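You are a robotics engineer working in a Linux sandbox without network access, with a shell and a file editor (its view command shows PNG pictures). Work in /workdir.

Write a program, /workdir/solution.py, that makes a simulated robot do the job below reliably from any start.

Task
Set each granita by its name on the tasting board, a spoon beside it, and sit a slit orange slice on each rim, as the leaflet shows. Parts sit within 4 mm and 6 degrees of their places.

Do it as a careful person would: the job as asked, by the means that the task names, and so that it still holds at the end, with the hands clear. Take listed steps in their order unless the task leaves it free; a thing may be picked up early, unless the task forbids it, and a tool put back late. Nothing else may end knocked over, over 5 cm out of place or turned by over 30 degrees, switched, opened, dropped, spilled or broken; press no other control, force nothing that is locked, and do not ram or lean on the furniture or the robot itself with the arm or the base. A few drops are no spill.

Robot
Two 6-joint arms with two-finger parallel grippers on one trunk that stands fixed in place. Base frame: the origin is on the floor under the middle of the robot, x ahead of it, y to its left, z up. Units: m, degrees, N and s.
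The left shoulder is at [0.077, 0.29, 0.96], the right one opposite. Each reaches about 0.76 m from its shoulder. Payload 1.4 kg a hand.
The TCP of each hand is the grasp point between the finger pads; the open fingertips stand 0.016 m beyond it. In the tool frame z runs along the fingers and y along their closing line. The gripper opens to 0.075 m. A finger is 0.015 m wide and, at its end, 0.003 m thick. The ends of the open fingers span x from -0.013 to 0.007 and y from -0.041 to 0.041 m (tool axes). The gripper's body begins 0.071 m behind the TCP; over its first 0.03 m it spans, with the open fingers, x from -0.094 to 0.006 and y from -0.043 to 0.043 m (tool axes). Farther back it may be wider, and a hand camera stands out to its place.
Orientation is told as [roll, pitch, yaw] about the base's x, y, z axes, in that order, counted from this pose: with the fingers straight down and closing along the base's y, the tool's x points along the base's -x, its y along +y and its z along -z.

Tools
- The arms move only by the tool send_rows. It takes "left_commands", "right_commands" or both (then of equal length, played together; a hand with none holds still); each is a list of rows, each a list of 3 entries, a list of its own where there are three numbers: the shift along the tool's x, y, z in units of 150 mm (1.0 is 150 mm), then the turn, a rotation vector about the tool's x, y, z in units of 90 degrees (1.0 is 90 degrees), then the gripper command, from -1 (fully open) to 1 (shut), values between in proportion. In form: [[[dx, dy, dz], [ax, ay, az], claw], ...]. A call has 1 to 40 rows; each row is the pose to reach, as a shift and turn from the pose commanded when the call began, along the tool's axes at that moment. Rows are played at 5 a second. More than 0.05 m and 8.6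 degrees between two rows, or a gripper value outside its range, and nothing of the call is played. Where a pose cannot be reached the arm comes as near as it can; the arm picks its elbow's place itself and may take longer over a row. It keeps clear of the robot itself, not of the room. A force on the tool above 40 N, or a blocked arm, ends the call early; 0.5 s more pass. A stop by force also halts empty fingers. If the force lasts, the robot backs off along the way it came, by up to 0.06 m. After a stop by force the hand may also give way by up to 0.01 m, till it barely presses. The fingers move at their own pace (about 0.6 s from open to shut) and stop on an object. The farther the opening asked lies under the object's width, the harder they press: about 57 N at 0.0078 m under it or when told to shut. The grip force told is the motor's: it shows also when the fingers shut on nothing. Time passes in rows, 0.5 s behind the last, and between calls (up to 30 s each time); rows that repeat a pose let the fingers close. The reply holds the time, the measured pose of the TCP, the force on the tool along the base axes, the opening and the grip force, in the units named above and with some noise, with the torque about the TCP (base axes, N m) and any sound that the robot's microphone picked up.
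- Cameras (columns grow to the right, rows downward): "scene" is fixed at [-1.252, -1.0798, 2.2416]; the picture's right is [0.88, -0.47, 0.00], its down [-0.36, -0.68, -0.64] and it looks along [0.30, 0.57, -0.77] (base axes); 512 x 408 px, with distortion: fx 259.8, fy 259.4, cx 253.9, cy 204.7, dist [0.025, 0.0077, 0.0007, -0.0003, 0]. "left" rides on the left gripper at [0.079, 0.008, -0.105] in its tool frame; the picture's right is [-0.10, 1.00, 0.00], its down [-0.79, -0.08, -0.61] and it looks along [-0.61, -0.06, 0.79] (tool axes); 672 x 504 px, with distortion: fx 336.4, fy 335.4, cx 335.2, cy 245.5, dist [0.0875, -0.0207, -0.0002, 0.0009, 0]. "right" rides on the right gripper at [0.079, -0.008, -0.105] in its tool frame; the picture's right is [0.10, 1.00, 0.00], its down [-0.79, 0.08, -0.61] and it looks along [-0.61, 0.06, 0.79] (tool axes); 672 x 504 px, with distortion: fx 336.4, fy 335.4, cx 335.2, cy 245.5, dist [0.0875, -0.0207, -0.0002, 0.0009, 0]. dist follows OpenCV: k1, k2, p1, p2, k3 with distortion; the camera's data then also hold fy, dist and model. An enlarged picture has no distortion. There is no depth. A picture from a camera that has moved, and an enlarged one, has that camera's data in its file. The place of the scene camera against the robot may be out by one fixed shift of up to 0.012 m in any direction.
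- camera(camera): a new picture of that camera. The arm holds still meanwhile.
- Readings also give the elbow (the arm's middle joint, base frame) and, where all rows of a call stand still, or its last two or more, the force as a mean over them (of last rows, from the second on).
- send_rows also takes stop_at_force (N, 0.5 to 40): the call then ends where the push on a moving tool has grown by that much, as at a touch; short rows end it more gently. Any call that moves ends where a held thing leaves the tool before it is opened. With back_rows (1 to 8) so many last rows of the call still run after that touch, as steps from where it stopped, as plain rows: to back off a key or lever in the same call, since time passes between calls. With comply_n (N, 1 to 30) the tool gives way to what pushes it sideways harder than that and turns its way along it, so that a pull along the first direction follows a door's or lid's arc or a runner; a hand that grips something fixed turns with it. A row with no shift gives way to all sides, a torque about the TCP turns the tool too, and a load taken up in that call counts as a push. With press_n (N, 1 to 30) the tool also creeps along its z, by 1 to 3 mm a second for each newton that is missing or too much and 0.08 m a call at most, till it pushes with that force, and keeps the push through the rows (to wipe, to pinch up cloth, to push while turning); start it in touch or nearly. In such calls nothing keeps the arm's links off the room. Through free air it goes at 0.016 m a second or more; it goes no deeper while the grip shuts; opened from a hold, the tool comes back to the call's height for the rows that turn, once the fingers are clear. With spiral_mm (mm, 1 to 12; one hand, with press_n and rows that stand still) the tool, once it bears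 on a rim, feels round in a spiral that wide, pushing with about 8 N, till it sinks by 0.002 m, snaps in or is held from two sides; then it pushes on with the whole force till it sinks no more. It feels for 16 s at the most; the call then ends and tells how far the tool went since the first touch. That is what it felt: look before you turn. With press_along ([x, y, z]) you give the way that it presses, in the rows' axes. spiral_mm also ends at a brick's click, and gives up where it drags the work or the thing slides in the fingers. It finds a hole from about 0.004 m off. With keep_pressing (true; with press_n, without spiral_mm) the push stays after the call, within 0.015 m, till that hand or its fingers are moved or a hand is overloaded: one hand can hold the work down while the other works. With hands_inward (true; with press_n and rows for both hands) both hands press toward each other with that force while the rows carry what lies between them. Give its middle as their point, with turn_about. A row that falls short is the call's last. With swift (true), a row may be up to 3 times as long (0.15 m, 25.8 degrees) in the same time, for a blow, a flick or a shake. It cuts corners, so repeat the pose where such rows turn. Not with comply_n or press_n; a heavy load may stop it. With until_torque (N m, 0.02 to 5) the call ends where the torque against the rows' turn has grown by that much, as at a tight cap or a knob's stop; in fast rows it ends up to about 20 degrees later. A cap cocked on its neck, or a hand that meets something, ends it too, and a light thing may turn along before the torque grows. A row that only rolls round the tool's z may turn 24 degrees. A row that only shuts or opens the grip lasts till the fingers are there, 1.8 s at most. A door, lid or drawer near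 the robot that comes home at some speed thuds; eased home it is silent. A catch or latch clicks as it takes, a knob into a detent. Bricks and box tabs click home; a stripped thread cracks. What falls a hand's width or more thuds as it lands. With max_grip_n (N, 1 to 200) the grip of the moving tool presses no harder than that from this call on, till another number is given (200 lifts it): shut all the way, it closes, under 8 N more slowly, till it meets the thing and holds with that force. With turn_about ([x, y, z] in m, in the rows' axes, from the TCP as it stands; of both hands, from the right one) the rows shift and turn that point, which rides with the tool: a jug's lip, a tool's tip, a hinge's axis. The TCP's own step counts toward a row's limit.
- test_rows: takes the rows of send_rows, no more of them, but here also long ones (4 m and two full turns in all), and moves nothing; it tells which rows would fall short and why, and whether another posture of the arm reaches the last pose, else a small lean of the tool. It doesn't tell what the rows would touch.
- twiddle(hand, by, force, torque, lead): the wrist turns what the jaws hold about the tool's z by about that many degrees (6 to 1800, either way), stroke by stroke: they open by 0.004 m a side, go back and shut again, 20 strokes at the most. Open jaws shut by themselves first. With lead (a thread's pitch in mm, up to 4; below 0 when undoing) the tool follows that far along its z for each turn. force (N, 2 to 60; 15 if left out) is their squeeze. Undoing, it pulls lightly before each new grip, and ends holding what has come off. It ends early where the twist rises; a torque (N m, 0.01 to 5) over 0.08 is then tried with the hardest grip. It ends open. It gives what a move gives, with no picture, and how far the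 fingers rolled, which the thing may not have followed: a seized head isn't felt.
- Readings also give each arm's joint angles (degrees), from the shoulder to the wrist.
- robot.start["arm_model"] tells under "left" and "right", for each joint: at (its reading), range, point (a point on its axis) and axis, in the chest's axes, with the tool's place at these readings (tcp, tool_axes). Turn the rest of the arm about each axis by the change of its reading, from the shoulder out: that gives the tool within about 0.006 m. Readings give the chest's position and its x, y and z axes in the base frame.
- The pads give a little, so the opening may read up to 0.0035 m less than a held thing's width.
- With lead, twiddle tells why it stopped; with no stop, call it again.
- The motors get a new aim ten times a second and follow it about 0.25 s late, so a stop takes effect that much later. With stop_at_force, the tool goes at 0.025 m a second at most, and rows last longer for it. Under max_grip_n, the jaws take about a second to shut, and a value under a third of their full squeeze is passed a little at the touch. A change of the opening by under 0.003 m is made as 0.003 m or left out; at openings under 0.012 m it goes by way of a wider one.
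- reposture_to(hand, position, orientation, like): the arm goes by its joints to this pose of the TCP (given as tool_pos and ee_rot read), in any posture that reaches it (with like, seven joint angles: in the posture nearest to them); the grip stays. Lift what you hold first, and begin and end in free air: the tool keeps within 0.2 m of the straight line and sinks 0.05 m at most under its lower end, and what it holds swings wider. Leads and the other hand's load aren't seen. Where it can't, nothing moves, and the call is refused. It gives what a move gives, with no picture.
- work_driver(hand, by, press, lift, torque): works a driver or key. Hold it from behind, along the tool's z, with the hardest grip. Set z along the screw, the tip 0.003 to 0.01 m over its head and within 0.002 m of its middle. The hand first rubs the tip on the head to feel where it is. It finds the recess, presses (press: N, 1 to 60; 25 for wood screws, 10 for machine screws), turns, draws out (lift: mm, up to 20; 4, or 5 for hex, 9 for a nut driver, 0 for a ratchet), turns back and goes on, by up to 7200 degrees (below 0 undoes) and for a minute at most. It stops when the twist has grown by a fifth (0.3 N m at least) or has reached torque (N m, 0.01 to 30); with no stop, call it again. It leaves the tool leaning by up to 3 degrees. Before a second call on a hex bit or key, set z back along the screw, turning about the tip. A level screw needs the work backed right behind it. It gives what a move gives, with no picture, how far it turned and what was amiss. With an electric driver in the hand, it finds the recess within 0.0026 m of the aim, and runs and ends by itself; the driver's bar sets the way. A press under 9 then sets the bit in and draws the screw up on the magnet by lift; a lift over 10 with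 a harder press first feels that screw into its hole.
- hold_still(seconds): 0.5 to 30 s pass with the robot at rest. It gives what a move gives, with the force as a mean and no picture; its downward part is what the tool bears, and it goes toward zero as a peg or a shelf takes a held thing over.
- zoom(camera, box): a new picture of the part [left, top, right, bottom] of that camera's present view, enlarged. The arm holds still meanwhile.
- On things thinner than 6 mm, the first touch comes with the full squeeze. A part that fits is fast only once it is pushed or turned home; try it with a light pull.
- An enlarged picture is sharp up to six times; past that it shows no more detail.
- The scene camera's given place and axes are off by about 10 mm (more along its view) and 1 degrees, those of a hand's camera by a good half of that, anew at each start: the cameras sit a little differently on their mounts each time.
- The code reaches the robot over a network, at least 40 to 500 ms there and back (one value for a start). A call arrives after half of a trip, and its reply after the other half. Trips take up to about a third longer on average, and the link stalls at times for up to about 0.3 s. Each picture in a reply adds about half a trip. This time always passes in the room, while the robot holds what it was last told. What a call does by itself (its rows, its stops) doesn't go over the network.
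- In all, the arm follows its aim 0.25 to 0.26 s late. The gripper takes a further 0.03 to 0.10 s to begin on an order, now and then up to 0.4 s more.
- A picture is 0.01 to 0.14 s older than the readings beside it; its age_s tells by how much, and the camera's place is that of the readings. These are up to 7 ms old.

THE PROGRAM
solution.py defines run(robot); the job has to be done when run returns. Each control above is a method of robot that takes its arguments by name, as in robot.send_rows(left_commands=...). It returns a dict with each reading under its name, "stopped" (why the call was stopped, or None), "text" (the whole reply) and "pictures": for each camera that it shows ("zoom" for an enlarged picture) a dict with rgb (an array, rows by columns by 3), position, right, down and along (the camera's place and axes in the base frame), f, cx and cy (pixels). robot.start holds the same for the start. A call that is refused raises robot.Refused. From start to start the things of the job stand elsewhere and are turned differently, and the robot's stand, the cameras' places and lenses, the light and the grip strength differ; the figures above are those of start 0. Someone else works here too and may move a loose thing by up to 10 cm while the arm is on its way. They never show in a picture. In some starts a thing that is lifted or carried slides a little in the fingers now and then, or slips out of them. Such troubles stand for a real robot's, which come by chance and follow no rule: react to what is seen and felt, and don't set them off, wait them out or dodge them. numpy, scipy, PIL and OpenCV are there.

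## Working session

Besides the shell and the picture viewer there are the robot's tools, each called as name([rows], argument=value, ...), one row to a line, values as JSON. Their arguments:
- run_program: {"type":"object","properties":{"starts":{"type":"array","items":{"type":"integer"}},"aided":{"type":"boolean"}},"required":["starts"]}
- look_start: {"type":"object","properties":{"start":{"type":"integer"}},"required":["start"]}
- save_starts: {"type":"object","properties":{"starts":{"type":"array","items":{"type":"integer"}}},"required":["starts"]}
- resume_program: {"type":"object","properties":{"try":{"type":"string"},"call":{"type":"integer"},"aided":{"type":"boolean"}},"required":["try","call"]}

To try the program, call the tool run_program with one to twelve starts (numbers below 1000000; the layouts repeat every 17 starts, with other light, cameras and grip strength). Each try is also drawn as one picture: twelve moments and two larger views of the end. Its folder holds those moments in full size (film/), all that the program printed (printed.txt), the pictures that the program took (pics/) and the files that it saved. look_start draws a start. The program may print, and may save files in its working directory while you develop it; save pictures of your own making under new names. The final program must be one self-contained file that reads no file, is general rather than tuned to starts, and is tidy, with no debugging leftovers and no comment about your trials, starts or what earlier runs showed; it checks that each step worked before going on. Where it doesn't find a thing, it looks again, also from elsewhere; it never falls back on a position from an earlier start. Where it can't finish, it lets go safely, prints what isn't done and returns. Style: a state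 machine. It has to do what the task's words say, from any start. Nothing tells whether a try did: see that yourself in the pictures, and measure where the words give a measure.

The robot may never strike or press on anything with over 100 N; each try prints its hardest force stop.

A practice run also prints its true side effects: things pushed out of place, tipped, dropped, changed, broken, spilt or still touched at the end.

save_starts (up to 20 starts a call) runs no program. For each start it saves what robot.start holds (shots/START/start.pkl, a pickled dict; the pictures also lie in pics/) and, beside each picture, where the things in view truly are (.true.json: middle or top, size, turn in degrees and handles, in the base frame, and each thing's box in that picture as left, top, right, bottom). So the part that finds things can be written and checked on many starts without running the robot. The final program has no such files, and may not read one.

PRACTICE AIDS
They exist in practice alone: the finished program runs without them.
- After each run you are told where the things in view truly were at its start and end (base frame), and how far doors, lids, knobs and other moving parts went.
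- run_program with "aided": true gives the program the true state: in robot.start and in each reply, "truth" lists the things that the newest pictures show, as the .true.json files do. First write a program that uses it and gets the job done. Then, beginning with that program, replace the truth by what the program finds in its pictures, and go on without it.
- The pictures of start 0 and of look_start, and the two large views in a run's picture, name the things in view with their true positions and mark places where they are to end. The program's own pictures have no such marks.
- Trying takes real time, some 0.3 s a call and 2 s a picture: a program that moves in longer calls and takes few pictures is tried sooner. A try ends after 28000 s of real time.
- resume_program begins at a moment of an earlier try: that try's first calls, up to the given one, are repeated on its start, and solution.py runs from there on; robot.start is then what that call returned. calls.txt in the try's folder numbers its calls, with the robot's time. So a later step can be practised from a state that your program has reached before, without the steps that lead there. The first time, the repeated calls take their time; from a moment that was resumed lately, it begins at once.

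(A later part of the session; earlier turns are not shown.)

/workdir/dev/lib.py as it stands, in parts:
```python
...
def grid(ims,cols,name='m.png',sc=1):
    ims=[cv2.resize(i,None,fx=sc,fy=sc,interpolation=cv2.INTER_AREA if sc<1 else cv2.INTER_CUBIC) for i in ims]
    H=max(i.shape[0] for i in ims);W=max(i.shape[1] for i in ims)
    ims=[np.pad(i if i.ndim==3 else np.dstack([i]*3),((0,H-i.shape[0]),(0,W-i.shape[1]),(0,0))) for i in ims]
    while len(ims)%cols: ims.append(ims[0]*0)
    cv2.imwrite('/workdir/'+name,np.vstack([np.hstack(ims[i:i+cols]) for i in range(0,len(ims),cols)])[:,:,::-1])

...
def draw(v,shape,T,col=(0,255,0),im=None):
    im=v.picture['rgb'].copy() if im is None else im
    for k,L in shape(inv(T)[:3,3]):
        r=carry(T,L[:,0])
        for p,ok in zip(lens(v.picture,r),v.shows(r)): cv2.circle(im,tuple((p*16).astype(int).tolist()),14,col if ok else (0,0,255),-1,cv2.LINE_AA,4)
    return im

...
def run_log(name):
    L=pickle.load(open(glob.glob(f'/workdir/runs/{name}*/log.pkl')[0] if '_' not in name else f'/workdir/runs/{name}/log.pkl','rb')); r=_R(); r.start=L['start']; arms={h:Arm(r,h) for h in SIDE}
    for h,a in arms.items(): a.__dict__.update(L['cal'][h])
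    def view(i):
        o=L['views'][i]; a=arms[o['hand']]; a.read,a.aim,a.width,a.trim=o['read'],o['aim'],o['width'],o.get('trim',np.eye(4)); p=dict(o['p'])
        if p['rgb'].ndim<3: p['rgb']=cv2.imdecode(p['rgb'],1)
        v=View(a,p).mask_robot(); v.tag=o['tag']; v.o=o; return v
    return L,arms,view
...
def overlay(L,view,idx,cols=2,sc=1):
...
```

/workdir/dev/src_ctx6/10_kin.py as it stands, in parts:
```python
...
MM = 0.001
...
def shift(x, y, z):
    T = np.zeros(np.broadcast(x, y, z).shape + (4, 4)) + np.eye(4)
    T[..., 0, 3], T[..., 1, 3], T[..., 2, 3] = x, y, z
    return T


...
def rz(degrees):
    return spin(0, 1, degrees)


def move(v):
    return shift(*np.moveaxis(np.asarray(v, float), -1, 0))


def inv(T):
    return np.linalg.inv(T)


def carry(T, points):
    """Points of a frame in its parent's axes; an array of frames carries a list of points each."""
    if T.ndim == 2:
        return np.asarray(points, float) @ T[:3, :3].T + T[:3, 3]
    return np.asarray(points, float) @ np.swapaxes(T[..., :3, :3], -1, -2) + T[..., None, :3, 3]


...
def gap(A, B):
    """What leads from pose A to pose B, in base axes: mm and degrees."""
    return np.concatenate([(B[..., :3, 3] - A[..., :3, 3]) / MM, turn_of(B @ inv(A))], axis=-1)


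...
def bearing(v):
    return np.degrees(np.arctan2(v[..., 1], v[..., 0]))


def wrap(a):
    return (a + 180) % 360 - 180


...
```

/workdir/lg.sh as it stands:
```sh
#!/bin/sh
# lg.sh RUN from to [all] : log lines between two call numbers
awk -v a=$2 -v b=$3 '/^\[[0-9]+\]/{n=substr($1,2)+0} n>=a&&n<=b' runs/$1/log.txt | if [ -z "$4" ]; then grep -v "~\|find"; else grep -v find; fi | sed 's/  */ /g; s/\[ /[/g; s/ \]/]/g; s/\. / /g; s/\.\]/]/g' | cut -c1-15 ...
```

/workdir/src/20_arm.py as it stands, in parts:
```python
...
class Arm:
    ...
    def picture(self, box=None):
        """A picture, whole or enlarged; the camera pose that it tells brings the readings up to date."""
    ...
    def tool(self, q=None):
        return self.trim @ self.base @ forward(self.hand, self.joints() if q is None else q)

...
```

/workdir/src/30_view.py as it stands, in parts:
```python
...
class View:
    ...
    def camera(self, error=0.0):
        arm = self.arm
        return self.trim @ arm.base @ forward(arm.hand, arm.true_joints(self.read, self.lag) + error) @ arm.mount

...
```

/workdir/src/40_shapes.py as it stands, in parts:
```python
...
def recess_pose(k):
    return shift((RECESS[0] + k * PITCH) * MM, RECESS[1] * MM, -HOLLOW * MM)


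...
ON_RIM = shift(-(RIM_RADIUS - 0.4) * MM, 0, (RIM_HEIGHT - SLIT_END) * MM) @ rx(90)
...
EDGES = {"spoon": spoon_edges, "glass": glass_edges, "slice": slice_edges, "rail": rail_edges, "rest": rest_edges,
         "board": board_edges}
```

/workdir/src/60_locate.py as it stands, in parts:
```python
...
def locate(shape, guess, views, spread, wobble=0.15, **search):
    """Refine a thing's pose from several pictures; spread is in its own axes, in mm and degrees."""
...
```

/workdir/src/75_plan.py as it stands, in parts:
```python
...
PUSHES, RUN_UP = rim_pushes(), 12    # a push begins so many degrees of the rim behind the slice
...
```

```bash
cd /workdir && python3 dev/sp.py 017 glass | sed 's/  */ /g; s/\[ /[/g; s/\. /.0 /g; s/gripmove \[[^]]*\]//'
```

```text
51 481 r t60 at 6 anch [-1.4 0.2 -0.3]  wide [0.1 0.1 -1.2] board [-0.0 -0.0 0.] res [-0.4 -1.2 -1.0 ]
51 633 r t50 at 6 anch [0.9 -0.2 1.0 ]  wide [0.1 -0.5 -0.4] board [0.7 -1.1 0.7] res [0.7 -0.9 -0.4]
51 715 r t65 at 10 anch [0.3 0.8 -0.4]  wide [0.5 1.1 -2.5] board [-0.3 -1.2 0.3] res [-0.2 0.5 -0.4]
52 276 r t65 at 10 anch [0.3 0.9 3.2]  wide [2.2 -2.9 -0.9] board [0.0 0.0 0.] res [-0.5 0.3 -0.3]
52 313 r t35 at 1 anch [-1.3 1.6 -0.6]  wide [-0.7 0.4 -0.3] board [-0.6 -0.5 -0.0 ] res [0.4 0.4 -0.3]
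52 346 r t35 at 2 anch [0.1 -0.5 0.8]  wide [-0.5 -0.1 -0.1] board [-1.2 0.6 -0.0 ] res [0.3 0.3 -0.2]
53 251 l t46 at 5 anch [0.7 -0.5 0.9]  wide [-0.4 -0.6 -0.0 ] board [0.6 0.5 0.2] res [0.2 0.3 -0.7]
53 297 r t65 at 8 anch [-1.7 -0.8 1.7]  wide [1.4 -0.7 -1.3] board [-0.0 0.0 0.] res [-0.4 -0.5 -0.0 ]
53 400 r t45 at 3 anch [-0.3 0.3 0.6]  wide [-1.8 -0.3 -0.4] board [-0.2 -0.2 -0.2] res [0.2 0.2 -0.5]
53 445 l t45 at 5 anch [-0.1 0.8 0.4]  wide [0.9 -0.3 -1.5] board [0.6 1.5 -0.1] res [0.2 0.9 -0.5]
53 494 r t35 at 2 anch [-0.1 0.9 0.0 ]  wide [-1.6 -1.2 0.0 ] board [0.5 0.1 0.2] res [0.0 0.3 -0.4]
54 301 r t70 at 9 anch [-1.0 -0.6 0.4]  wide [2.0 1.3 -3.8] board [0.0 0.0 0.] res [0.3 -0.1 0.2]
54 347 r t50 at 6 anch [0.2 -0.9 0.3]  wide [0.5 0.4 -0.8] board [1.6 -0.9 2.3] res [0.2 0.2 -0.4]
54 397 r t61 at 8 anch [-0.2 0.5 0.8]  wide [0.9 -0.8 -0.6] board [0.0 0.9 0.3] res [0.8 -0.2 -0.4]
54 446 l t60 at 8 anch [-0.3 -0.4 0.8]  wide [1.4 1.1 -2.1] board res [-0.1 0.1 0.2]
54 494 l t59 at 9 anch [-0.4 0.4 0.9]  wide [2.2 1.4 -1.6] board [1.0 1.4 1.1] res [1.3 1.1 0.0 ]
55 400 r t65 at 10 anch [-0.5 -1.1 -0.2]  wide [0.2 0.7 -1.4] board [0.0 0.0 0.] res [0.5 1.1 -0.7]
55 489 r t55 at 6 anch [0.0 0.6 0.6]  wide [-0.1 -0.5 -0.4] board [-0.5 -1.1 0.3] res [0.1 -0.3 -0.7]
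55 600 r t45 at 5 anch [0.6 0.3 -0.3]  wide [-0.7 0.7 -0.4] board [-0.4 -0.7 0.4] res [-0.3 -0.1 -0.6]
56 350 l t45 at 4 anch [-0.8 0.5 -0.1]  wide [-0.3 -0.1 -0.9] board [1.3 -1.5 0.5] res [0.4 0.0 -0.1]
56 400 l t60 at 9 anch [-0.4 0.8 -0.1]  wide [2.4 -4.5 -0.7] board [0.6 -1.6 -0.1] res [-0.6 0.1 -0.1]
56 461 r t51 at 6 anch [0.7 0.3 1.3]  wide [-1.1 1.5 -0.2] board [1.0 0.3 0.4] res [0.3 0.5 -0.1]
56 500 r t50 at 4 anch [-0.5 -0.6 -0.6]  wide [-1.0 -0.3 0.2] board [1.1 -1.9 3.2] res [1.2 -0.2 0.3]
56 546 r t36 at 3 anch [-0.2 0.7 -1.2]  wide [-0.8 -0.2 0.2] board [1.1 -1.0 0.9] res [0.8 -0.3 -0.7]
57 265 r t65 at 9 anch [-1.3 -0.3 -0.2]  wide [2.2 1.4 -2.8] board [-0.0 0.0 0.] res [-0.6 1.4 0.6]
57 412 r t41 at 4 anch [-0.2 -0.0 0.5]  wide [-0.2 -1.3 0.1] board [0.9 -0.5 0.7] res [0.2 0.5 -0.7]
57 466 r t55 at 6 anch [-0.3 1.0 -0.7]  wide [0.7 0.7 -1.1] board [1.0 -0.1 0.3] res [0.5 0.6 -0.9]
57 594 l t45 at 5 anch [-0.0 0.6 1.5]  wide [-0.0 -0.6 -0.1] board [-0.1 3.2 1.7] res [0.9 0.6 -0.9]
58 279 r t55 at 5 anch [-0.9 -0.0 0.5]  wide [0.5 0.1 -0.8] board [1.3 0.2 1.6] res [1.1 0.6 -0.4]
58 330 l t45 at 6 anch [1.6 0.8 2.5]  wide [0.3 1.7 -1.3] board [1.5 2.0 1.9] res [0.5 1.0 -0.1]
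58 376 r t59 at 9 anch [-0.1 -0.0 0.2]  wide [2.2 1.2 -1.9] board [0.5 -0.2 1.9] res [0.5 -0.1 -0.7]
58 414 l t45 at 5 anch [0.7 0.1 0.3]  wide [-0.3 0.1 -0.7] board [3.3 1.0 1.7] res [0.4 0.5 -0.9]
58 466 r t55 at 8 anch [0.2 0.5 1.6]  wide [0.4 1.2 -1.1] board [0.6 0.2 0.9] res [1.2 -0.0 -0.8]
58 504 l t55 at 8 anch [0.5 0.6 1.2]  wide [1.5 -0.5 -0.6] board [1.7 1.9 1.1] res [0.1 -0.5 -0.8]
59 255 r t65 at 9 anch [-1.0 -0.7 -0.8]  wide [0.1 0.8 -2.1] board [0.0 0.0 0.] res [-0.7 -1.1 0.5]
59 303 r t40 at 5 anch [0.1 1.0 -0.3]  wide [-0.4 0.4 0.4] board [-0.3 -0.3 -0.7] res [0.4 0.6 -0.6]
59 354 r t49 at 2 anch [-0.2 0.3 -0.0 ]  wide [-4.9 0.3 -1.0 ] board [0.0 0.9 0.0 ] res [0.5 0.5 -0.4]
59 407 l t55 at 6 anch [-0.2 0.3 -0.5]  wide [0.1 1.0 -1.4] board [0.7 0.1 0.3] res [1.7 1.7 -0.8]
60 464 r t65 at 7 anch [-1.7 0.3 -0.1]  wide [0.4 0.5 -2.1] board [0.0 0.0 0.] res [0.6 -1.4 0.2]
60 524 r t66 at 10 anch [0.2 0.1 0.1]  wide [2.4 -0.5 -2.5] board [-0.6 -0.4 -0.3] res [1.2 -0.8 -0.6]
60 569 l t45 at 7 anch [1.6 0.8 1.0 ]  wide [0.3 0.0 -0.7] board [2.3 1.8 2.3] res [1.5 0.6 -0.4]
60 657 r t56 at 8 anch [-0.6 0.2 0.5]  wide [1.7 0.7 -0.7] board [-0.1 -0.2 0.0 ] res [2.0 0.2 -0.6]
61 612 r t55 at 15 anch [7.1 -0.6 5.1]  wide [3.3 0.2 -1.8] board [-0.6 -2.2 2.4] res [-0.2 0.1 -0.1]
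61 669 l t65 at 10 anch [1.3 -0.3 1.0 ]  wide [2.7 0.0 -4.8] board [1.1 0.1 0.6] res [0.7 0.2 0.3]
61 720 l t65 at 9 anch [0.3 0.7 -0.1]  wide [0.8 1.0 -2.4] board res [-1.4 0.6 0.1]
61 759 l t65 at 10 anch [0.1 0.4 0.5]  wide [-4.8 -1.4 0.1] board [-1.8 -4.1 -0.6] res [-0.1 0.2 0.0 ]
61 898 l t55 at 7 anch [0.1 0.9 0.0 ]  wide [1.1 1.0 -1.8] board [1.2 -2.1 0.3] res [0.6 -1.0 -0.3]
62 317 r t55 at 7 anch [-0.3 -0.9 0.3]  wide [0.5 0.1 -0.8] board [0.0 -0.7 2.9] res [0.2 -0.1 -0.3]
62 368 l t65 at 10 anch [-0.6 -1.0 2.7]  wide [4.7 -0.2 -4.2] board [0.4 1.8 0.3] res [0.7 1.6 -0.3]
62 482 r t55 at 9 anch [1.5 -4.1 2.2]  wide [1.1 -0.4 -1.0 ] board [2.4 -3.9 2.4] res [0.9 -0.8 -0.4]
62 538 l t65 at 9 anch [-0.1 0.5 0.2]  wide [1.9 -0.5 -1.0 ] board [0.3 0.8 0.1] res [0.3 0.2 -0.7]
62 590 r t55 at 6 anch [-0.6 -0.6 0.6]  wide [-0.9 0.5 -0.4] board [-0.0 0.0 0.] res [0.2 0.2 -0.3]
```

```bash
cd /workdir && ./lg.sh 017_start58 545 745 all | grep -v close_ups
```

```text
[545] choose glass
 inspect slice [146, 147] m0.70 s0.91 [-0.5 1.8 0.4 -0 -1.1 -0.2] [-159.3 -182.6 13.9] yaw-65.5 tilt90.0 roll-0.3 | true [-157 -183 13] y-155 t90
[551] pick slice the passion fruit slice left
 ~ reach_for [-0.3 0.3 -0.7] > [-0.3 0.3 -0.7] [0.1 0.1 0] 0
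 reach_for slice [148] m0.67 s1.00 [-0.3 -2.8 0.9 -0.2 -0.2 -0] [-158.3 -182.5 11.1] yaw114.3 tilt89.8 roll0.3 | true [-157 -183 13] y-155 t90
 ~ reach_for [-0.1 3.3 -5.5] > [1.2 -0.7 2.2] [-0.3 0 -0.1] 1
 ~ reach_for [0.6 1.6 -1.7] > [-0.1 0.6 -0.9] [0 -0.4 -0.1] 4
 grip w2.2 f7.5
[565] lift slice
 ~ lift [2.2 -0.7 0.6] > [0.2 0.6 0.2] [0.4 0.2 0.1] 1
 ~ lift [-0.6 0.7 -1.3] > [-0.6 0.7 -1.3] [0.1 0.3 0] 0
 ~ lift [-0.7 1 -0.9] > [-0.7 1 -0.9] [0.1 0.1 0] 0
 look_in_hand slice [149] m0.79 s0.52 [0.1 0.5 -0.1 -0 -0 0] [-160.2 -183.5 46.5] yaw114.2 tilt90.1 roll0.4 | true [-158 -185 45] y4 t90
 look_in_hand slice [149] m0.85 s0.52 [0.7 1.6 -0.1 -0 -0.3 0] [-160.4 -183 47.7] yaw113.9 tilt90.0 roll0.4 | true [-158 -185 45] y4 t90
[570] transfer slice
[572] put slice
 ~ put [5.2 -0.4 6.4] > [-0.2 -0.3 -1.3] [-0.1 0.1 -0.1] 4
 look_in_hand slice [150] m0.52 s0.50 [0 -0.1 0 -0 -0 0] [-232.1 6.1 104.2] yaw19.9 tilt90.0 roll0.0 | true [-233 1 104] y-140 t90
 look_in_hand slice [150] m0.57 s0.48 [0.6 1.2 0.1 -0.1 -0.3 -0] [-231.5 6.2 105.5] yaw19.7 tilt90.0 roll0.0 | true [-233 1 104] y-140 t90
 put glass [150] m0.53 s0.79 [-2.7 2.6 0.3 0.4 -0.3 0] [-201 20.2 49.3] yaw-0.0 tilt0.5 | true [-199 16 49] y39 t0
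 ~ hang [1.1 -4.7 3.2] > [-0.4 -5.3 1.1] [-0.9 0.4 -0.4] 7
 ~ hang [3.3 2.7 -0.6] > [1.2 -0.7 1.7] [0.5 0.5 -0.1] 1
 ~ hang [1.4 1.2 -1.7] > [0.6 0.7 -0.1] [0.3 0.1 0.1] 1
 ~ let_go [-0.1 -0.9 -3.2] > [-0.4 2.1 2.2] [0.4 -0.3 0.2] 2
[596] check slice
 inspect slice [152, 154] m0.69 s1.00 [-1.2 2.6 -1.1 -0.1 -3.1 1] [-233.9 6.1 81.6] yaw16.9 tilt90.0 roll1.0 | true [-234 5 79] y17 t90
 ==> the passion fruit slice not done
[603] push slice
 ~ reach_for [0.4 -1.1 -2.2] > [0.4 -0.4 0.4] [0.4 -0.2 0.3] 5
 reach_for glass [155] m0.58 s0.67 [-1 -0.2 0.8 0.1 0.2 -0] [-198.8 17.7 49.8] yaw0.0 tilt0.2 | true [-199 16 49] y39 t0
 ~ reach_for [0.5 -0.4 -0.1] > [0.5 -0.4 -0.1] [0.3 -0.2 0.3] 0
 ~ reach_for [0 0 -4.3] > [0.2 -0.3 -0.6] [-0.7 0.4 0.3] 3
 slide glass [156] m0.46 s0.83 [-0.9 3.1 1.1 0.3 0.2 0] [-198.7 20.8 50.1] yaw0.0 tilt0.3 | true [-199 16 49] y39 t0
 ~ push [1.6 -4 -3.6] > [-0.6 -0.6 -0.9] [-0.2 0 -0.5] 3
 ~ push [1.8 -4.6 -0.9] > [0.2 1.4 1.9] [-0.1 -0 -0.1] 4
[628] check slice
 inspect slice [158, 160] m0.70 s1.00 [-1.5 2.7 -6.4 -0 0.4 3.7] [-236.1 24.4 81.7] yaw0.4 tilt90.0 roll3.7 | true [-235 23 79] y-14 t89
 ==> the passion fruit slice not done
[636] push slice
[636] turn slice
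 ~ reach_for [-0.7 -1.6 -4.3] > [-0.7 -0.8 -1.1] [0.5 0 -0.3] 5
 reach_for glass [161] m0.63 s0.64 [-1.3 2 2.3 0.2 0.1 -0] [-199.3 19.9 51.3] yaw-0.0 tilt0.2 | true [-199 16 49] y39 t0
 ~ reach_for [-0.2 -1.9 -4.1] > [0.3 -0.3 1.5] [0.2 0.1 -0.1] 1
 ~ reach_for [1 0.7 0.9] > [-1 -0.2 -0.3] [-0.1 0.1 -0.3] 5
 grip w3.1 f12.0
 ~ let_go [2.6 1.1 8.1] > [-0.8 -0.4 -2.6] [0.2 0.1 0.2] 2
[661] check slice
 inspect slice [163, 165] m0.64 s1.00 [1.2 -1.4 -1.5 -0 -6.8 -0.7] [-234.4 8 80.4] yaw21.2 tilt90.4 roll3.0 | true [-234 7 79] y13 t90
 ==> the passion fruit slice not done
[668] push slice
 ~ reach_for [-0.2 -0.6 -2.8] > [-0.2 -0.6 -2.8] [0.3 0.3 0.1] 0
 reach_for glass [166] m0.54 s0.70 [-1.2 0.8 2.4 0.1 0.2 0] [-199.1 18.7 51.4] yaw0.0 tilt0.2 | true [-199 17 49] y65 t0
 ~ reach_for [0.3 -0.5 0.3] > [0.3 -0.5 0.3] [-0.1 0.1 -0.1] 0
 ~ reach_for [0.3 0.7 -3.2] > [-0.8 0.4 -0.8] [-0.4 0.2 0.2] 1
 slide glass [167] m0.46 s0.83 [-0.3 2 -0.4 0.3 0.2 0] [-198.1 19.8 48.6] yaw0.0 tilt0.3 | true [-199 16 49] y64 t0
 ~ push [1.6 -2.1 0.1] > [0.3 -0.7 0.1] [0.1 0.2 -0.3] 1
 ~ push [2.7 -4.7 0.1] > [-0.5 -0.3 0] [-0.1 0.8 0.1] 2
[682] check slice
 inspect slice [169, 171] m0.68 s1.00 [-2.1 2.9 -2.8 -0 -0.1 4.3] [-236.7 20.8 81.9] yaw-0.1 tilt90.0 roll4.3 | true [-236 20 79] y-3 t90
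 ==> the passion fruit slice not done
[690] push slice
[690] turn slice
 ~ reach_for [-0.2 -1.2 -2.4] > [-0.6 0.5 -2.3] [0.4 0.1 0.2] 1
 reach_for glass [172] m0.57 s0.60 [-2.6 2.1 2.5 0.2 0 -0] [-200.6 19.9 51.5] yaw-0.0 tilt0.2 | true [-199 16 49] y64 t0
 ~ reach_for [1 -1.4 -0.5] > [1.2 0.4 1.1] [0.2 -0.2 0.2] 2
 ~ reach_for [0.3 -0.9 -0.4] > [0.1 0.3 -0.6] [-0.1 -0 -0.1] 1
 grip w3.6 f11.8
 ~ let_go [1.1 1.1 4.2] > [0.4 1.7 -1.8] [0.5 0 0.4] 2
[708] check slice
 inspect slice [174, 176] m0.74 s1.00 [3.1 -2.3 -2.6 0 -2.3 -0.7] [-230.9 3.7 79.8] yaw29.7 tilt90.2 roll3.7 | true [-232 2 79] y27 t90
 ==> the passion fruit slice not done
[716] push slice
 ~ reach_for [0.8 0 -3] > [-0.4 0.4 -0.7] [-0.3 0.1 -0.1] 2
 reach_for glass [177] m0.58 s0.69 [-1.6 2.4 2.3 0.2 0.2 -0] [-199.4 20.2 51.3] yaw0.0 tilt0.3 | true [-199 18 49] y95 t0
 ~ reach_for [-1.3 0.3 -1.7] > [-1.3 0.3 -1.7] [0.1 0.5 -0.1] 0
 ~ reach_for [1.7 -0.5 1.4] > [0.3 -0.1 0.1] [-0.3 0.4 0.1] 2
 slide glass [178] m0.52 s0.82 [-0.3 0.5 0.3 0.3 0.2 0] [-198 18.3 49.3] yaw0.0 tilt0.4 | true [-199 18 49] y94 t0
 ~ push [1.1 -2 -3.4] > [-0.4 0.3 -0.9] [0.4 0.1 0.3] 3
 ~ push [1.9 -3.7 -0.9] > [-1.1 0.6 0.5] [0.3 -0.3 0.9] 1
[734] check slice
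 inspect slice [180, 182] m0.67 s1.00 [-1.4 3 -3.3 -0 -0 2.4] [-236 21.3 82] yaw-0.0 tilt90.0 roll2.4 | true [-235 21 79] y-4 t90
 ==> the passion fruit slice not done
[742] push slice
[742] turn slice
 ~ reach_for [1.1 -0.7 -3.4] > [-1.1 -1 -3.4] [0.2 0.3 0.1] 7
 reach_for glass [183] m0.63 s0.66 [-1.5 4.6 2.2 0.1 -0 0] [-199.6 22.5 51.2] yaw-0.0 tilt0.1 | true [-199 18 49] y93 t0
 ~ reach_for [2.3 1.5 -0.6] > [-1.4 -3 -6.8] [-0.1 0.8 -0.1] 7
 ~ reach_for [-1.9 -2.5 -2.3] > [2.3 3.1 1.4] [-0.5 -0.8 -0] 7
 grip w2.2 f22.6
 MOVED passion fruit granita [-4 2 -2]
 ~ let_go [1.1 1.6 6.8] > [1.4 -0.2 -2.3] [-0.1 0.2 0.1] 2
```

```bash
cd /workdir && cat > dev/pu.py <<'E'
exec(open('/workdir/dev/lib.py').read())
np.set_printoptions(precision=1)
def tr(o,name,near):
    T=o['truth'].values(); b=[t for t in T if 'tasting board' in t['name']][0]; I=inv(move(b['centre'][:2]+[.768])@rz(b['yaw']))
    t=min([t for t in T if name in t['name']],key=lambda t:np.linalg.norm(carry(I,t['centre'])-near)); return carry(I,t['centre'])/MM
for d in sorted(glob.glob(f'/workdir/runs/{sys.argv[1]}_*')):
    L,arms,view=run_log(os.path.basename(d)); B=L['board']; F=L['fits']; M=L['moves']; V=L['views']
    for i,f in enumerate(F):
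        if f['who']=='slide':
            c=V[f['views'][0]]['call']; a=arms[V[f['views'][0]]['hand']]; G=f['guess']; a.trim=G@inv(f['pose'])@V[f['views'][0]]['trim']
            k=next((k for k,m in enumerate(M) if m['call']>c and not m['tag'].startswith('push')),None)
            ms=[m for m in M[:k] if m['call']>c]; Ts=[inv(G)@a.tool(m['after']) for m in ms]
            tilt=np.degrees(np.arccos(-Ts[0][2,2])); P=PUSHES.poses[int(round((tilt-35)/5))]
            e=np.array([gap(P@shift(0,0,.014),T@shift(0,0,.014))[:3] for T in Ts]); j=e[:-1,1].argmax()
            ck=[x for x in F[i:] if x['who']=='inspect'][0]; S=inv(G)@ck['pose']; o=V[ck['views'][-1]]; g=tr(o,'granita',(inv(B)@G)[:3,3])
            print(d[-2:],c,a.hand[0],'t%2.0f'%tilt,'anch',gap(np.eye(4),inv(G)@f['pose'])[:3],'m%.2f'%f['match'],'max',e[j],'back',e[-2],'meas',(S[:3,3]-ON_RIM[:3,3])/MM,'y%.0f r%.0f'%(wrap(2*bearing(S[:3,0]))/2,np.degrees(np.arcsin(S[2,0]))),'true',tr(o,'slit',(inv(B)@ck['pose'])[:3,3])-g-[-36.6,0,30])
E
python3 dev/pu.py 017 | sed 's/  */ /g; s/\[ /[/g; s/\. /.0 /g; s/ \]/]/g'
```

```text
51 836 l t50 anch [-0.3 0.6 1.3] m0.43 max [-1.5 0.3 1.6] back [-0.8 -3.4 3.6] meas [0.4 2.7 0.3] y1 r3 true [-0.4 3.0 0.0]
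51 909 r t45 anch [-0.2 -0.0 0.3] m0.53 max [-0.7 -1.5 0.2] back [0.7 -5.0 1.5] meas [-0.4 -0.4 0.9] y2 r4 true [-0.4 1.0 0.0]
51 982 r t56 anch [-0.4 1.5 -0.4] m0.51 max [0.3 -0.8 0.1] back [4.5 -4.5 -0.2] meas [-0.8 2.2 0.6] y1 r3 true [0.6 3.0 0.0]
51 1060 r t45 anch [0.7 0.7 -0.6] m0.53 max [-0.1 -1.6 -1.0] back [-0.5 -3.0 4.8] meas [0.5 2.6 0.8] y0 r5 true [-0.4 3.0 0.0]
53 588 l t45 anch [-1.0 0.6 0.9] m0.44 max [-2.2 1.1 3.1] back [-1.6 -5.6 2.1] meas [-1.9 2.1 1.8] y0 r5 true [-0.3 3.6 0.0]
53 647 l t45 anch [-0.7 1.2 0.9] m0.51 max [-0.7 -1.2 0.2] back [-1.2 -3.8 4.0] meas [-2.4 2.7 0.9] y2 r4 true [-0.4 2.6 0.0]
53 696 l t45 anch [-0.9 0.6 0.6] m0.53 max [-3.6 0.1 0.7] back [-0.3 -7.5 1.9] meas [-2.7 2.2 1.1] y5 r4 true [-0.4 1.6 0.0]
53 748 l t50 anch [2.1 -2.8 2.3] m0.44 max [-1.6 0.0 0.9] back [-2.0 -2.8 6.9] meas [-0.5 1.4 0.9] y2 r3 true [-0.4 2.6 0.0]
53 825 l t54 anch [-0.4 -0.4 3.1] m0.48 max [-2.7 0.0 1.0] back [-0.7 -5.7 1.9] meas [-0.5 0.8 0.5] y1 r4 true [0.6 1.6 0.0]
53 898 r t45 anch [-0.8 -0.5 0.0] m0.46 max [-1.3 -0.6 0.2] back [-1.1 -3.9 2.8] meas [-1.0 0.6 0.6] y3 r4 true [-0.4 1.6 0.0]
53 985 r t46 anch [-0.0 1.3 -0.2] m0.45 max [-0.4 -1.4 -0.9] back [1.2 -3.6 0.4] meas [-0.5 3.0 0.4] y-0 r4 true [0.7 4.6 0.0]
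53 1036 r t44 anch [0.2 -0.2 0.0] m0.51 max [-1.3 -1.6 0.4] back [-0.2 -5.1 4.8] meas [-0.3 2.0 0.4] y1 r4 true [-0.4 2.6 0.0]
54 615 l t70 anch [-0.2 0.2 1.0] m0.40 max [0.0 -0.8 1.0] back [0.8 -4.3 4.8] meas [-0.9 1.9 1.2] y0 r5 true [-0.2 3.9 0.0]
54 695 r t65 anch [-1.7 -0.9 -0.5] m0.54 max [-1.5 0.1 -0.2] back [1.1 -2.7 2.2] meas [-1.3 2.3 0.7] y-1 r4 true [-0.3 2.9 0.0]
54 771 r t69 anch [-1.8 -1.2 -2.0] m0.51 max [-0.1 -0.2 -0.6] back [-1.8 -1.0 6.2] meas [-0.9 0.8 0.9] y-1 r4 true [-0.3 2.9 0.0]
54 851 r t55 anch [1.1 -2.1 -0.3] m0.51 max [-0.0 -1.0 0.9] back [-0.8 -1.5 7.0] meas [0.5 1.2 0.3] y-0 r4 true [-0.3 2.9 0.0]
54 975 r t65 anch [-1.6 -1.1 0.0] m0.51 max [0.3 -0.4 1.2] back [-0.1 -2.5 5.7] meas [-0.2 1.3 0.7] y-1 r6 true [-0.2 3.9 0.0]
55 721 l t45 anch [-1.0 1.3 0.7] m0.50 max [3.1 0.4 5.8] back [1.1 -4.1 2.7] meas [0.2 4.4 0.2] y3 r3 true [0.6 5.0 0.0]
55 780 l t45 anch [0.1 -0.8 0.4] m0.47 max [-2.5 1.8 2.8] back [-0.3 -5.4 3.5] meas [0.1 6.4 -0.1] y1 r4 true [0.6 6.0 0.0]
55 844 l t60 anch [1.6 -2.1 0.8] m0.43 max [0.2 -0.3 -0.2] back [0.1 -4.2 5.3] meas [1.4 3.3 0.5] y0 r2 true [0.6 5.0 0.0]
55 941 r t46 anch [1.1 0.6 0.7] m0.51 max [-0.9 -1.0 7.1] back [-0.9 -1.0 7.1] meas [1.4 4.2 0.5] y-0 r5 true [-0.4 6.0 0.0]
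55 995 r t46 anch [0.8 1.2 -0.1] m0.47 max [1.3 -0.9 -4.6] back [-2.5 -1.5 6.9] meas [-1.6 1.6 0.5] y-0 r5 true [0.6 2.0 0.0]
56 649 l t60 anch [-1.4 -0.7 1.6] m0.45 max [-2.9 -0.8 1.1] back [-1.2 -3.8 5.6] meas [0.2 -0.7 0.8] y-0 r4 true [-0.4 0.6 0.0]
56 728 r t45 anch [-0.1 0.8 -1.8] m0.49 max [-0.4 -0.9 1.2] back [1.2 -3.4 4.0] meas [-0.7 4.1 2.8] y-0 r5 true [-0.3 5.6 0.0]
56 790 r t45 anch [-0.0 0.8 -1.7] m0.49 max [-1.3 -0.0 3.9] back [0.6 -3.4 5.8] meas [-1.0 4.3 2.6] y-1 r5 true [-0.3 4.6 0.0]
56 898 r t45 anch [-0.1 1.5 -1.2] m0.50 max [-0.9 0.1 0.2] back [1.2 -3.9 1.2] meas [1.1 3.7 3.1] y-0 r4 true [0.7 5.6 0.0]
56 959 r t46 anch [-0.7 -0.3 -1.3] m0.50 max [-0.2 -0.1 2.9] back [0.8 -2.8 6.2] meas [1.2 3.1 3.0] y-0 r4 true [-0.4 2.6 0.0]
57 728 l t59 anch [-1.3 -2.3 4.5] m0.47 max [-5.7 1.4 2.0] back [2.0 -3.7 6.3] meas [-1.3 0.9 2.8] y-2 r4 true [-0.4 2.6 0.0]
57 763 l t50 anch [-2.0 2.5 0.6] m0.47 max [-3.0 -0.6 0.2] back [4.2 -4.4 3.5] meas [-1.7 3.4 2.8] y2 r4 true [0.7 4.6 0.0]
57 895 l t64 anch [-0.9 -5.7 4.4] m0.46 max [-4.7 -1.1 0.5] back [-0.8 -6.4 1.7] meas [-1.3 2.0 3.6] y9 r4 true [0.7 3.6 0.0]
57 959 r t60 anch [1.6 -0.0 -0.3] m0.50 max [0.7 -0.6 0.2] back [3.3 -4.6 -0.2] meas [-0.5 1.8 2.9] y1 r4 true [-0.4 2.6 0.0]
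58 619 l t45 anch [-0.9 3.1 1.1] m0.46 max [0.2 1.7 2.5] back [0.2 -1.9 6.6] meas [-1.5 6.4 2.7] y0 r4 true [0.6 7.0 0.0]
58 677 l t45 anch [-0.3 2.0 -0.4] m0.46 max [-0.5 -1.2 -0.1] back [-1.2 -4.4 4.2] meas [-2.1 2.8 2.9] y-0 r4 true [-0.4 4.0 0.0]
58 728 l t45 anch [-0.3 0.5 0.3] m0.52 max [-1.3 -0.2 0.6] back [-1.2 -2.4 4.8] meas [-1.4 3.3 3.0] y-0 r2 true [0.6 3.0 0.0]
58 802 l t44 anch [0.9 1.9 0.5] m0.45 max [-1.8 1.3 0.1] back [-0.9 -5.4 2.6] meas [-0.4 4.9 2.6] y2 r4 true [0.6 6.0 0.0]
59 496 r t60 anch [-0.2 1.9 1.8] m0.45 max [0.1 -1.1 0.1] back [3.8 -2.3 5.4] meas [0.1 4.7 0.5] y-1 r3 true [0.7 3.6 0.0]
59 558 r t61 anch [0.2 1.6 1.7] m0.46 max [0.5 -1.4 -0.6] back [2.8 -3.9 4.3] meas [-1.1 1.4 0.6] y-1 r3 true [0.6 2.6 0.0]
59 644 l t50 anch [-0.3 1.0 2.1] m0.42 max [-1.8 -0.0 1.6] back [-1.9 -3.3 2.6] meas [0.8 2.6 0.3] y1 r1 true [0.7 3.6 0.0]
59 725 r t45 anch [-0.7 1.9 0.1] m0.44 max [-0.1 -0.7 0.6] back [-0.0 -2.3 7.1] meas [0.1 4.1 0.6] y0 r5 true [0.7 4.6 0.0]
59 777 r t46 anch [-0.1 1.6 -0.7] m0.46 max [0.3 -0.4 0.5] back [2.1 -4.7 3.4] meas [-1.4 2.6 0.4] y0 r4 true [0.7 3.6 0.0]
59 857 r t45 anch [0.8 2.2 -0.1] m0.49 max [-0.2 -0.8 0.3] back [0.9 -5.6 2.4] meas [-0.6 2.8 0.4] y-1 r3 true [0.7 4.6 0.0]
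60 1035 l t45 anch [-0.8 2.6 1.4] m0.48 max [0.8 1.4 2.1] back [-0.6 -7.4 1.6] meas [-1.3 6.0 2.5] y3 r3 true [0.8 7.3 0.0]
60 1088 l t44 anch [-0.5 -0.0 -0.2] m0.54 max [-1.4 0.2 1.3] back [-1.1 -4.8 4.2] meas [-1.9 4.5 3.2] y4 r3 true [-0.3 3.3 0.0]
60 1135 l t60 anch [-2.9 -1.6 1.1] m0.45 max [-0.9 -0.6 0.4] back [-0.2 -5.9 3.0] meas [-0.9 1.4 2.6] y3 r4 true [0.7 2.3 0.0]
62 714 l t54 anch [0.2 1.2 0.9] m0.47 max [-2.3 0.4 -0.2] back [0.7 -4.3 4.3] meas [-0.9 2.4 1.5] y1 r4 true [0.6 4.0 0.0]
62 833 l t60 anch [-0.7 -1.4 4.5] m0.46 max [-1.0 -1.1 -0.2] back [-1.6 -4.8 2.6] meas [-1.8 0.8 0.3] y0 r3 true [-0.4 1.0 0.0]
62 917 r t65 anch [-3.4 -2.0 0.2] m0.48 max [-0.7 -0.1 3.4] back [-0.4 -5.1 2.8] meas [0.1 4.5 0.8] y2 r4 true [-0.4 4.0 0.0]
62 1079 r t65 anch [0.8 -0.9 -0.4] m0.51 max [1.5 0.4 -0.7] back [-0.2 -4.0 2.7] meas [1.7 2.6 0.7] y-0 r3 true [0.6 3.0 0.0]
62 1238 r t70 anch [-2.6 -1.9 -1.1] m0.51 max [-0.7 0.3 2.1] back [0.9 -5.9 1.3] meas [0.3 0.2 0.3] y0 r4 true [0.6 1.0 0.0]
```

```bash
cd /workdir && cat > /tmp/a.py <<'E'
exec(open('/workdir/dev/lib.py').read())
L,arms,view=run_log('017_start58'); a=overlay(L,view,[147,148,180,182])
print([ (t['name'],t['size']) for t in L['views'][180]['truth'].values() if 'slit' in t['name'] or 'passion' in t['name']])
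L,arms,view=run_log('017_start59'); 
f=[f for f in L['fits'] if f['who']=='inspect' and f['kind']=='slice']
b=overlay(L,view,f[-1]['views'])
print([ (t['name'],t['size']) for t in L['views'][f[2]['views'][0]]['truth'].values() if 'slit' in t['name'] or 'passion' in t['name']])
grid(a+b,2,sc=.9)
E
python3 /tmp/a.py; sed -n '/^def slice_edges/,/^def /p; /^SLICE_RADIUS/p; /^ON_RIM/p;/^RIM/p' src/40_shapes.py
```

```text
[('slit orange slice', [0.032, 0.032, 0.003]), ('slit orange slice', [0.032, 0.032, 0.003]), ('slit orange slice', [0.032, 0.032, 0.003]), ('slit orange slice', [0.032, 0.032, 0.003]), ('passion fruit granita', [0.076, 0.076, 0.107]), ('slit orange slice', [0.032, 0.032, 0.003]), ('slit orange slice', [0.032, 0.032, 0.003]), ('slit orange slice', [0.032, 0.032, 0.003]), ('slit orange slice', [0.032, 0.032, 0.003])]
[('slit orange slice', [0.032, 0.032, 0.003]), ('slit orange slice', [0.032, 0.032, 0.003]), ('slit orange slice', [0.032, 0.032, 0.003]), ('passion fruit granita', [0.076, 0.076, 0.107]), ('slit orange slice', [0.032, 0.032, 0.003]), ('slit orange slice', [0.032, 0.032, 0.003]), ('slit orange slice', [0.032, 0.032, 0.003]), ('slit orange slice', [0.032, 0.032, 0.003])]
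RIM_RADIUS, RIM_HEIGHT, FOOT_RADIUS = 37, 86, 28
SLICE_RADIUS, SLIT_END = 16, 3
ON_RIM = shift(-(RIM_RADIUS - 0.4) * MM, 0, (RIM_HEIGHT - SLIT_END) * MM) @ rx(90)
def slice_edges(eye):
    """The peel's silhouette, and the slit if a face is turned to the eye."""
    lines = circle(SLICE_RADIUS - 1.2, 0, 48, span=(-72, 252))
    lines = rounded(lines if eye[2] > 0 else lines[:, ::-1], 1, eye)
    lines[..., 2] += 0.15 * MM * np.sign(lines[:, :1, 2])
    if abs(unit(eye)[2]) > 0.7:
        half = np.array([(-3.7, -15.3, 0), (-1.6, -10.5, 0), (-1.6, SLIT_END, 0)])
        slit = strokes(np.vstack([half, half[::-1] * [-1, 1, 1]]), 1.8)
        lines = np.vstack([lines, slit if eye[2] > 0 else slit[:, ::-1]])
    return [("peel", lines)]


def rail_edges(eye):
```

View /workdir/m.png

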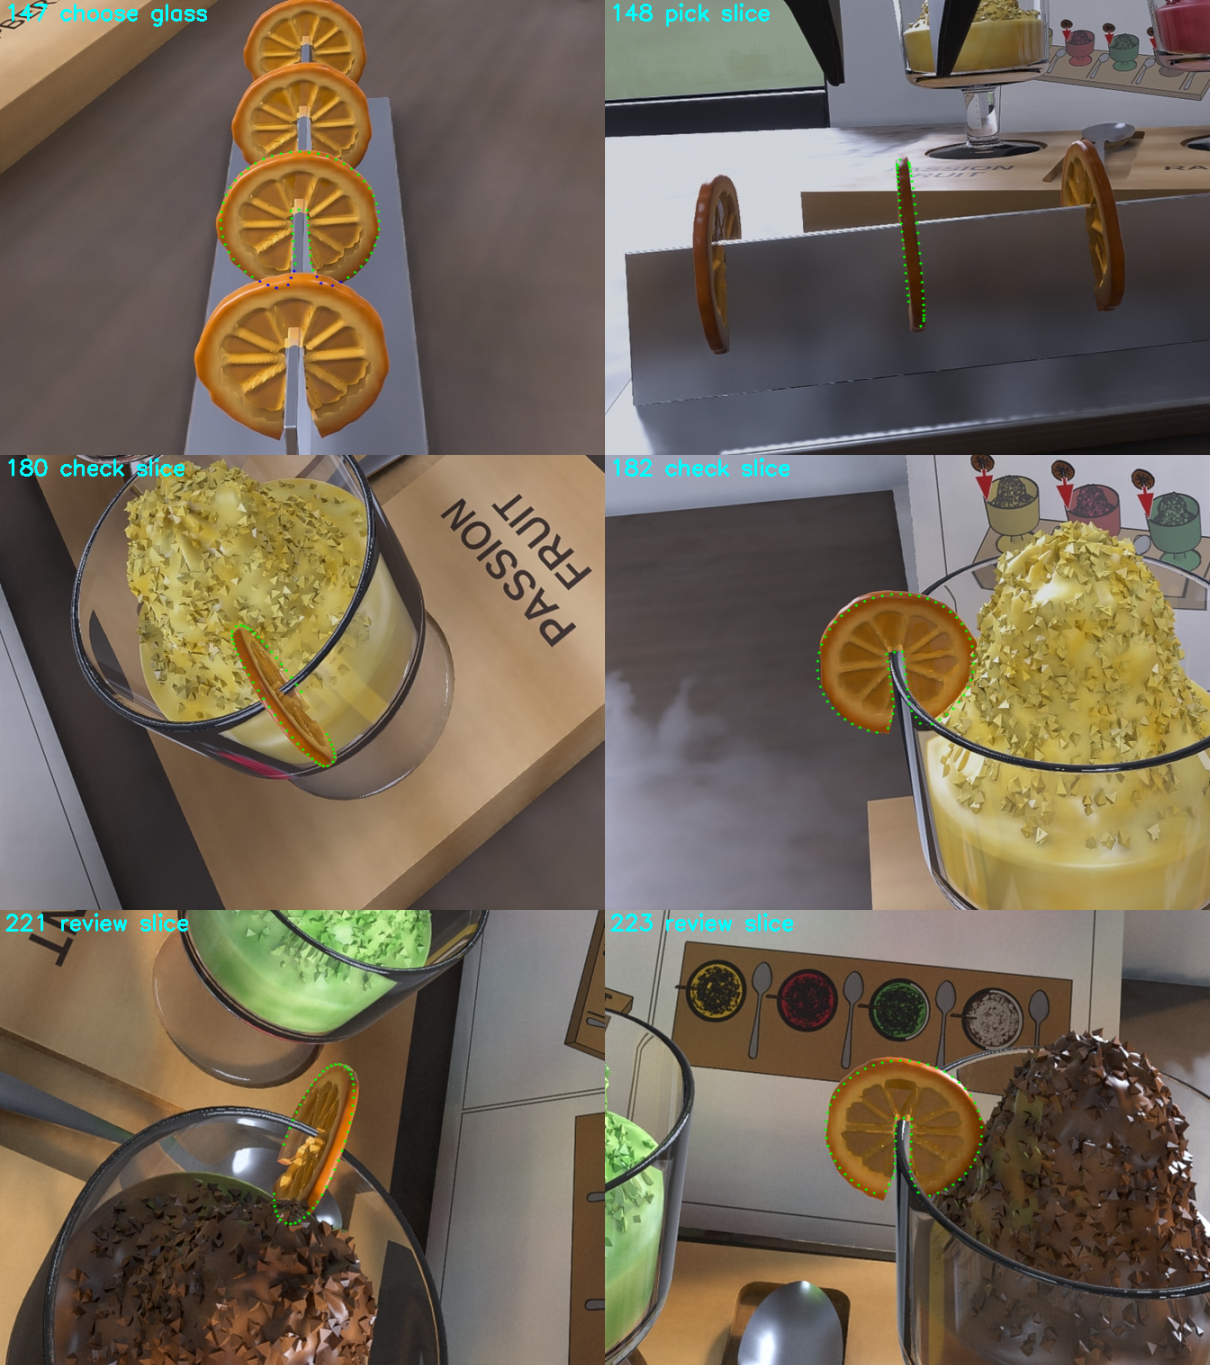

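```bash
cd /workdir && cat > /tmp/a.py <<'E'
exec(open('/workdir/dev/lib.py').read())
np.set_printoptions(precision=1)
for s in (56,57,58,60,59,55):
    L,arms,view=run_log(f'017_start{s}'); B=L['board']; last=None
    for f in L['fits']:
        if f['who']=='inspect' and f['kind']=='slice' and f['pose'][2,3]>.83 and f['match']>.45:
            p=(inv(B)@f['pose'])[:3,3]/MM; k=int(round((p[0]+220)/116))
            if k==last: continue
            last=k; G=B@recess_pose(k)
            vs=[view(i) for i in f['views']]
            P,g=locate(EDGES['glass'],G,vs,[3,3,3,.1,.1,.01])
            an=[(x['match'],gap(G,x['pose']@inv(x['guess'])@G)[:3]) for x in L['fits'] if x['who']=='close_ups' and x['views'][0]+1 in f['views']]
            print(s,k,f['views'],p,'glass',g.x[:3],'%.2f'%g.match,*[a[1] for a in an])
E
python3 /tmp/a.py
```

```text
56 0 [149, 151] [-233.1    8.5   79.3] glass [1.  0.1 0.3] 0.61 [ 0.2 -0.8  1.1] [0.2 1.  0.4]
56 1 [164, 166] [-117.     4.2   80.4] glass [-0.8 -0.4  0.9] 0.72 [1.1 0.2 0.9] [1.5 0.6 0.7]
56 3 [231, 233] [118.3  -2.4  79.1] glass [-1.3  0.5 -0.8] 0.63 [ 3.1 -0.3  3.4] [ 1.4 -1.2  1.8]
56 2 [253, 255] [ 6.4 -8.7 78.7] glass [-1.   0.5 -1.3] 0.67 [1.3 0.2 2.9] [ 1.3 -1.3  1.6]
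57 1 [160, 162] [-118.     9.5   81.9] glass [-0.6  1.2  2.7] 0.57 [2.4 1.8 1.7] [2.9 1.7 1.7]
58 0 [152, 154] [-233.9    6.1   81.6] glass [-0.6  0.3  0.5] 0.62 [3.9 1.  3.3] [1.7 0.5 2.1]
58 2 [207, 209] [ 2.1  2.1 79.2] glass [ 0.9  0.9 -0. ] 0.60 [-0.1  1.2  0.2] [0.9 0.9 0.9]
58 0 [216, 218] [-233.1    5.    80.9] glass [-0.9  0.2  0.6] 0.60 [2.9 1.4 2.6] [1.4 0.2 1.6]
58 1 [227, 229] [-116.8    6.    80.5] glass [-0.1  1.   0.2] 0.66 [3.4 0.1 2.6] [ 1.3 -1.   2.1]
58 3 [236, 238] [127.9 -11.   78.7] glass [-0.2  0.5 -0.1] 0.61 [0.2 0.3 0.3] [ 1.1 -0.   1.3]
60 0 [268, 270] [-233.9    5.7   81.6] glass [-1.6  0.6  1.5] 0.60 [2.6 2.9 3.3] [2.  1.4 2. ]
59 1 [116, 118] [-116.2    7.3   78.8] glass [ 0.3  2.3 -0.5] 0.59 [0.9 0.3 1.2] [-0.2 -1.1  0.3]
59 0 [142, 144] [-231.2    6.7   79.5] glass [ 1.3  1.6 -0.4] 0.63 [1.6 0.6 1.6] [0.9 0.3 0.8]
59 2 [157, 159] [ 5.2 -5.7 78.8] glass [-0.7  0.6 -1. ] 0.72 [-0.9  0.9  0.1] [-0.7 -0.6  0.1]
59 3 [183, 185] [120.9  -5.5  79.3] glass [-0.8  0.4 -0.8] 0.65 [-0.2  0.6  0.4] [-0.4 -0.  -0.3]
59 0 [197, 199] [-233.4   20.4   79.1] glass [ 0.9 -0.5 -0.5] 0.65 [1.9 1.4 1.6] [ 0.4  0.5 -0.4]
59 1 [205, 207] [-119.9   19.7   79.5] glass [-0.8  0.6 -0.9] 0.60 [0.9 0.  0.6] [-0.1 -0.1  1.1]
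59 2 [213, 215] [-3.8 20.4 79.6] glass [-1.1 -0.7  0.4] 0.78 [-0.3  0.4  0.5] [-0.1  0.7 -0.4]
59 3 [221, 223] [113.1  20.8  79.5] glass [-0.8 -0.7 -0.2] 0.72 [-0.   0.3  1.3] [0.1 0.2 0.1]
55 0 [172, 174] [-233.9   10.3   78.8] glass [ 0.5  0.7 -0.1] 0.61 [1.6 1.5 1.2] [ 0.1 -0.2 -0. ]
55 2 [210, 212] [ 2.1  1.2 79.3] glass [ 0.1  2.  -0.5] 0.65 [-0.1 -0.8  0.3] [-0.4 -0.4  0.3]
```

```bash
cd /workdir && cat > /tmp/a.py <<'E'
exec(open('/workdir/dev/lib.py').read())
ims=[]
for s,k,idx in ((58,0,(180,182)),(56,1,(171,173))):
    L,arms,view=run_log(f'017_start{s}'); B=L['board']
    if s==56: idx=[f for f in L['fits'] if f['who']=='inspect' and f['kind']=='slice' and f['views'][0]>168][0]['views']
    f=[f for f in L['fits'] if f['views']==list(idx)][0]
    for i in idx:
        v=view(i); im=draw(v,EDGES['glass'],inv(v.camera())@B@recess_pose(k),(0,255,255)); im=draw(v,EDGES['slice'],inv(v.camera())@f['pose'],im=im); ims.append(im[::-1,::-1])
        print(s,i,(inv(B@recess_pose(k))@v.camera())[:3,3], v.picture['f'])
grid(ims,2)
E
python3 /tmp/a.py
```

```text
58 180 [-0.15 -0.03  0.28] 1176.6
58 182 [-0.04 -0.18  0.21] 1176.2
56 170 [ 0.05 -0.05  0.29] 1183.0
56 172 [-0.04 -0.18  0.22] 1182.5
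```

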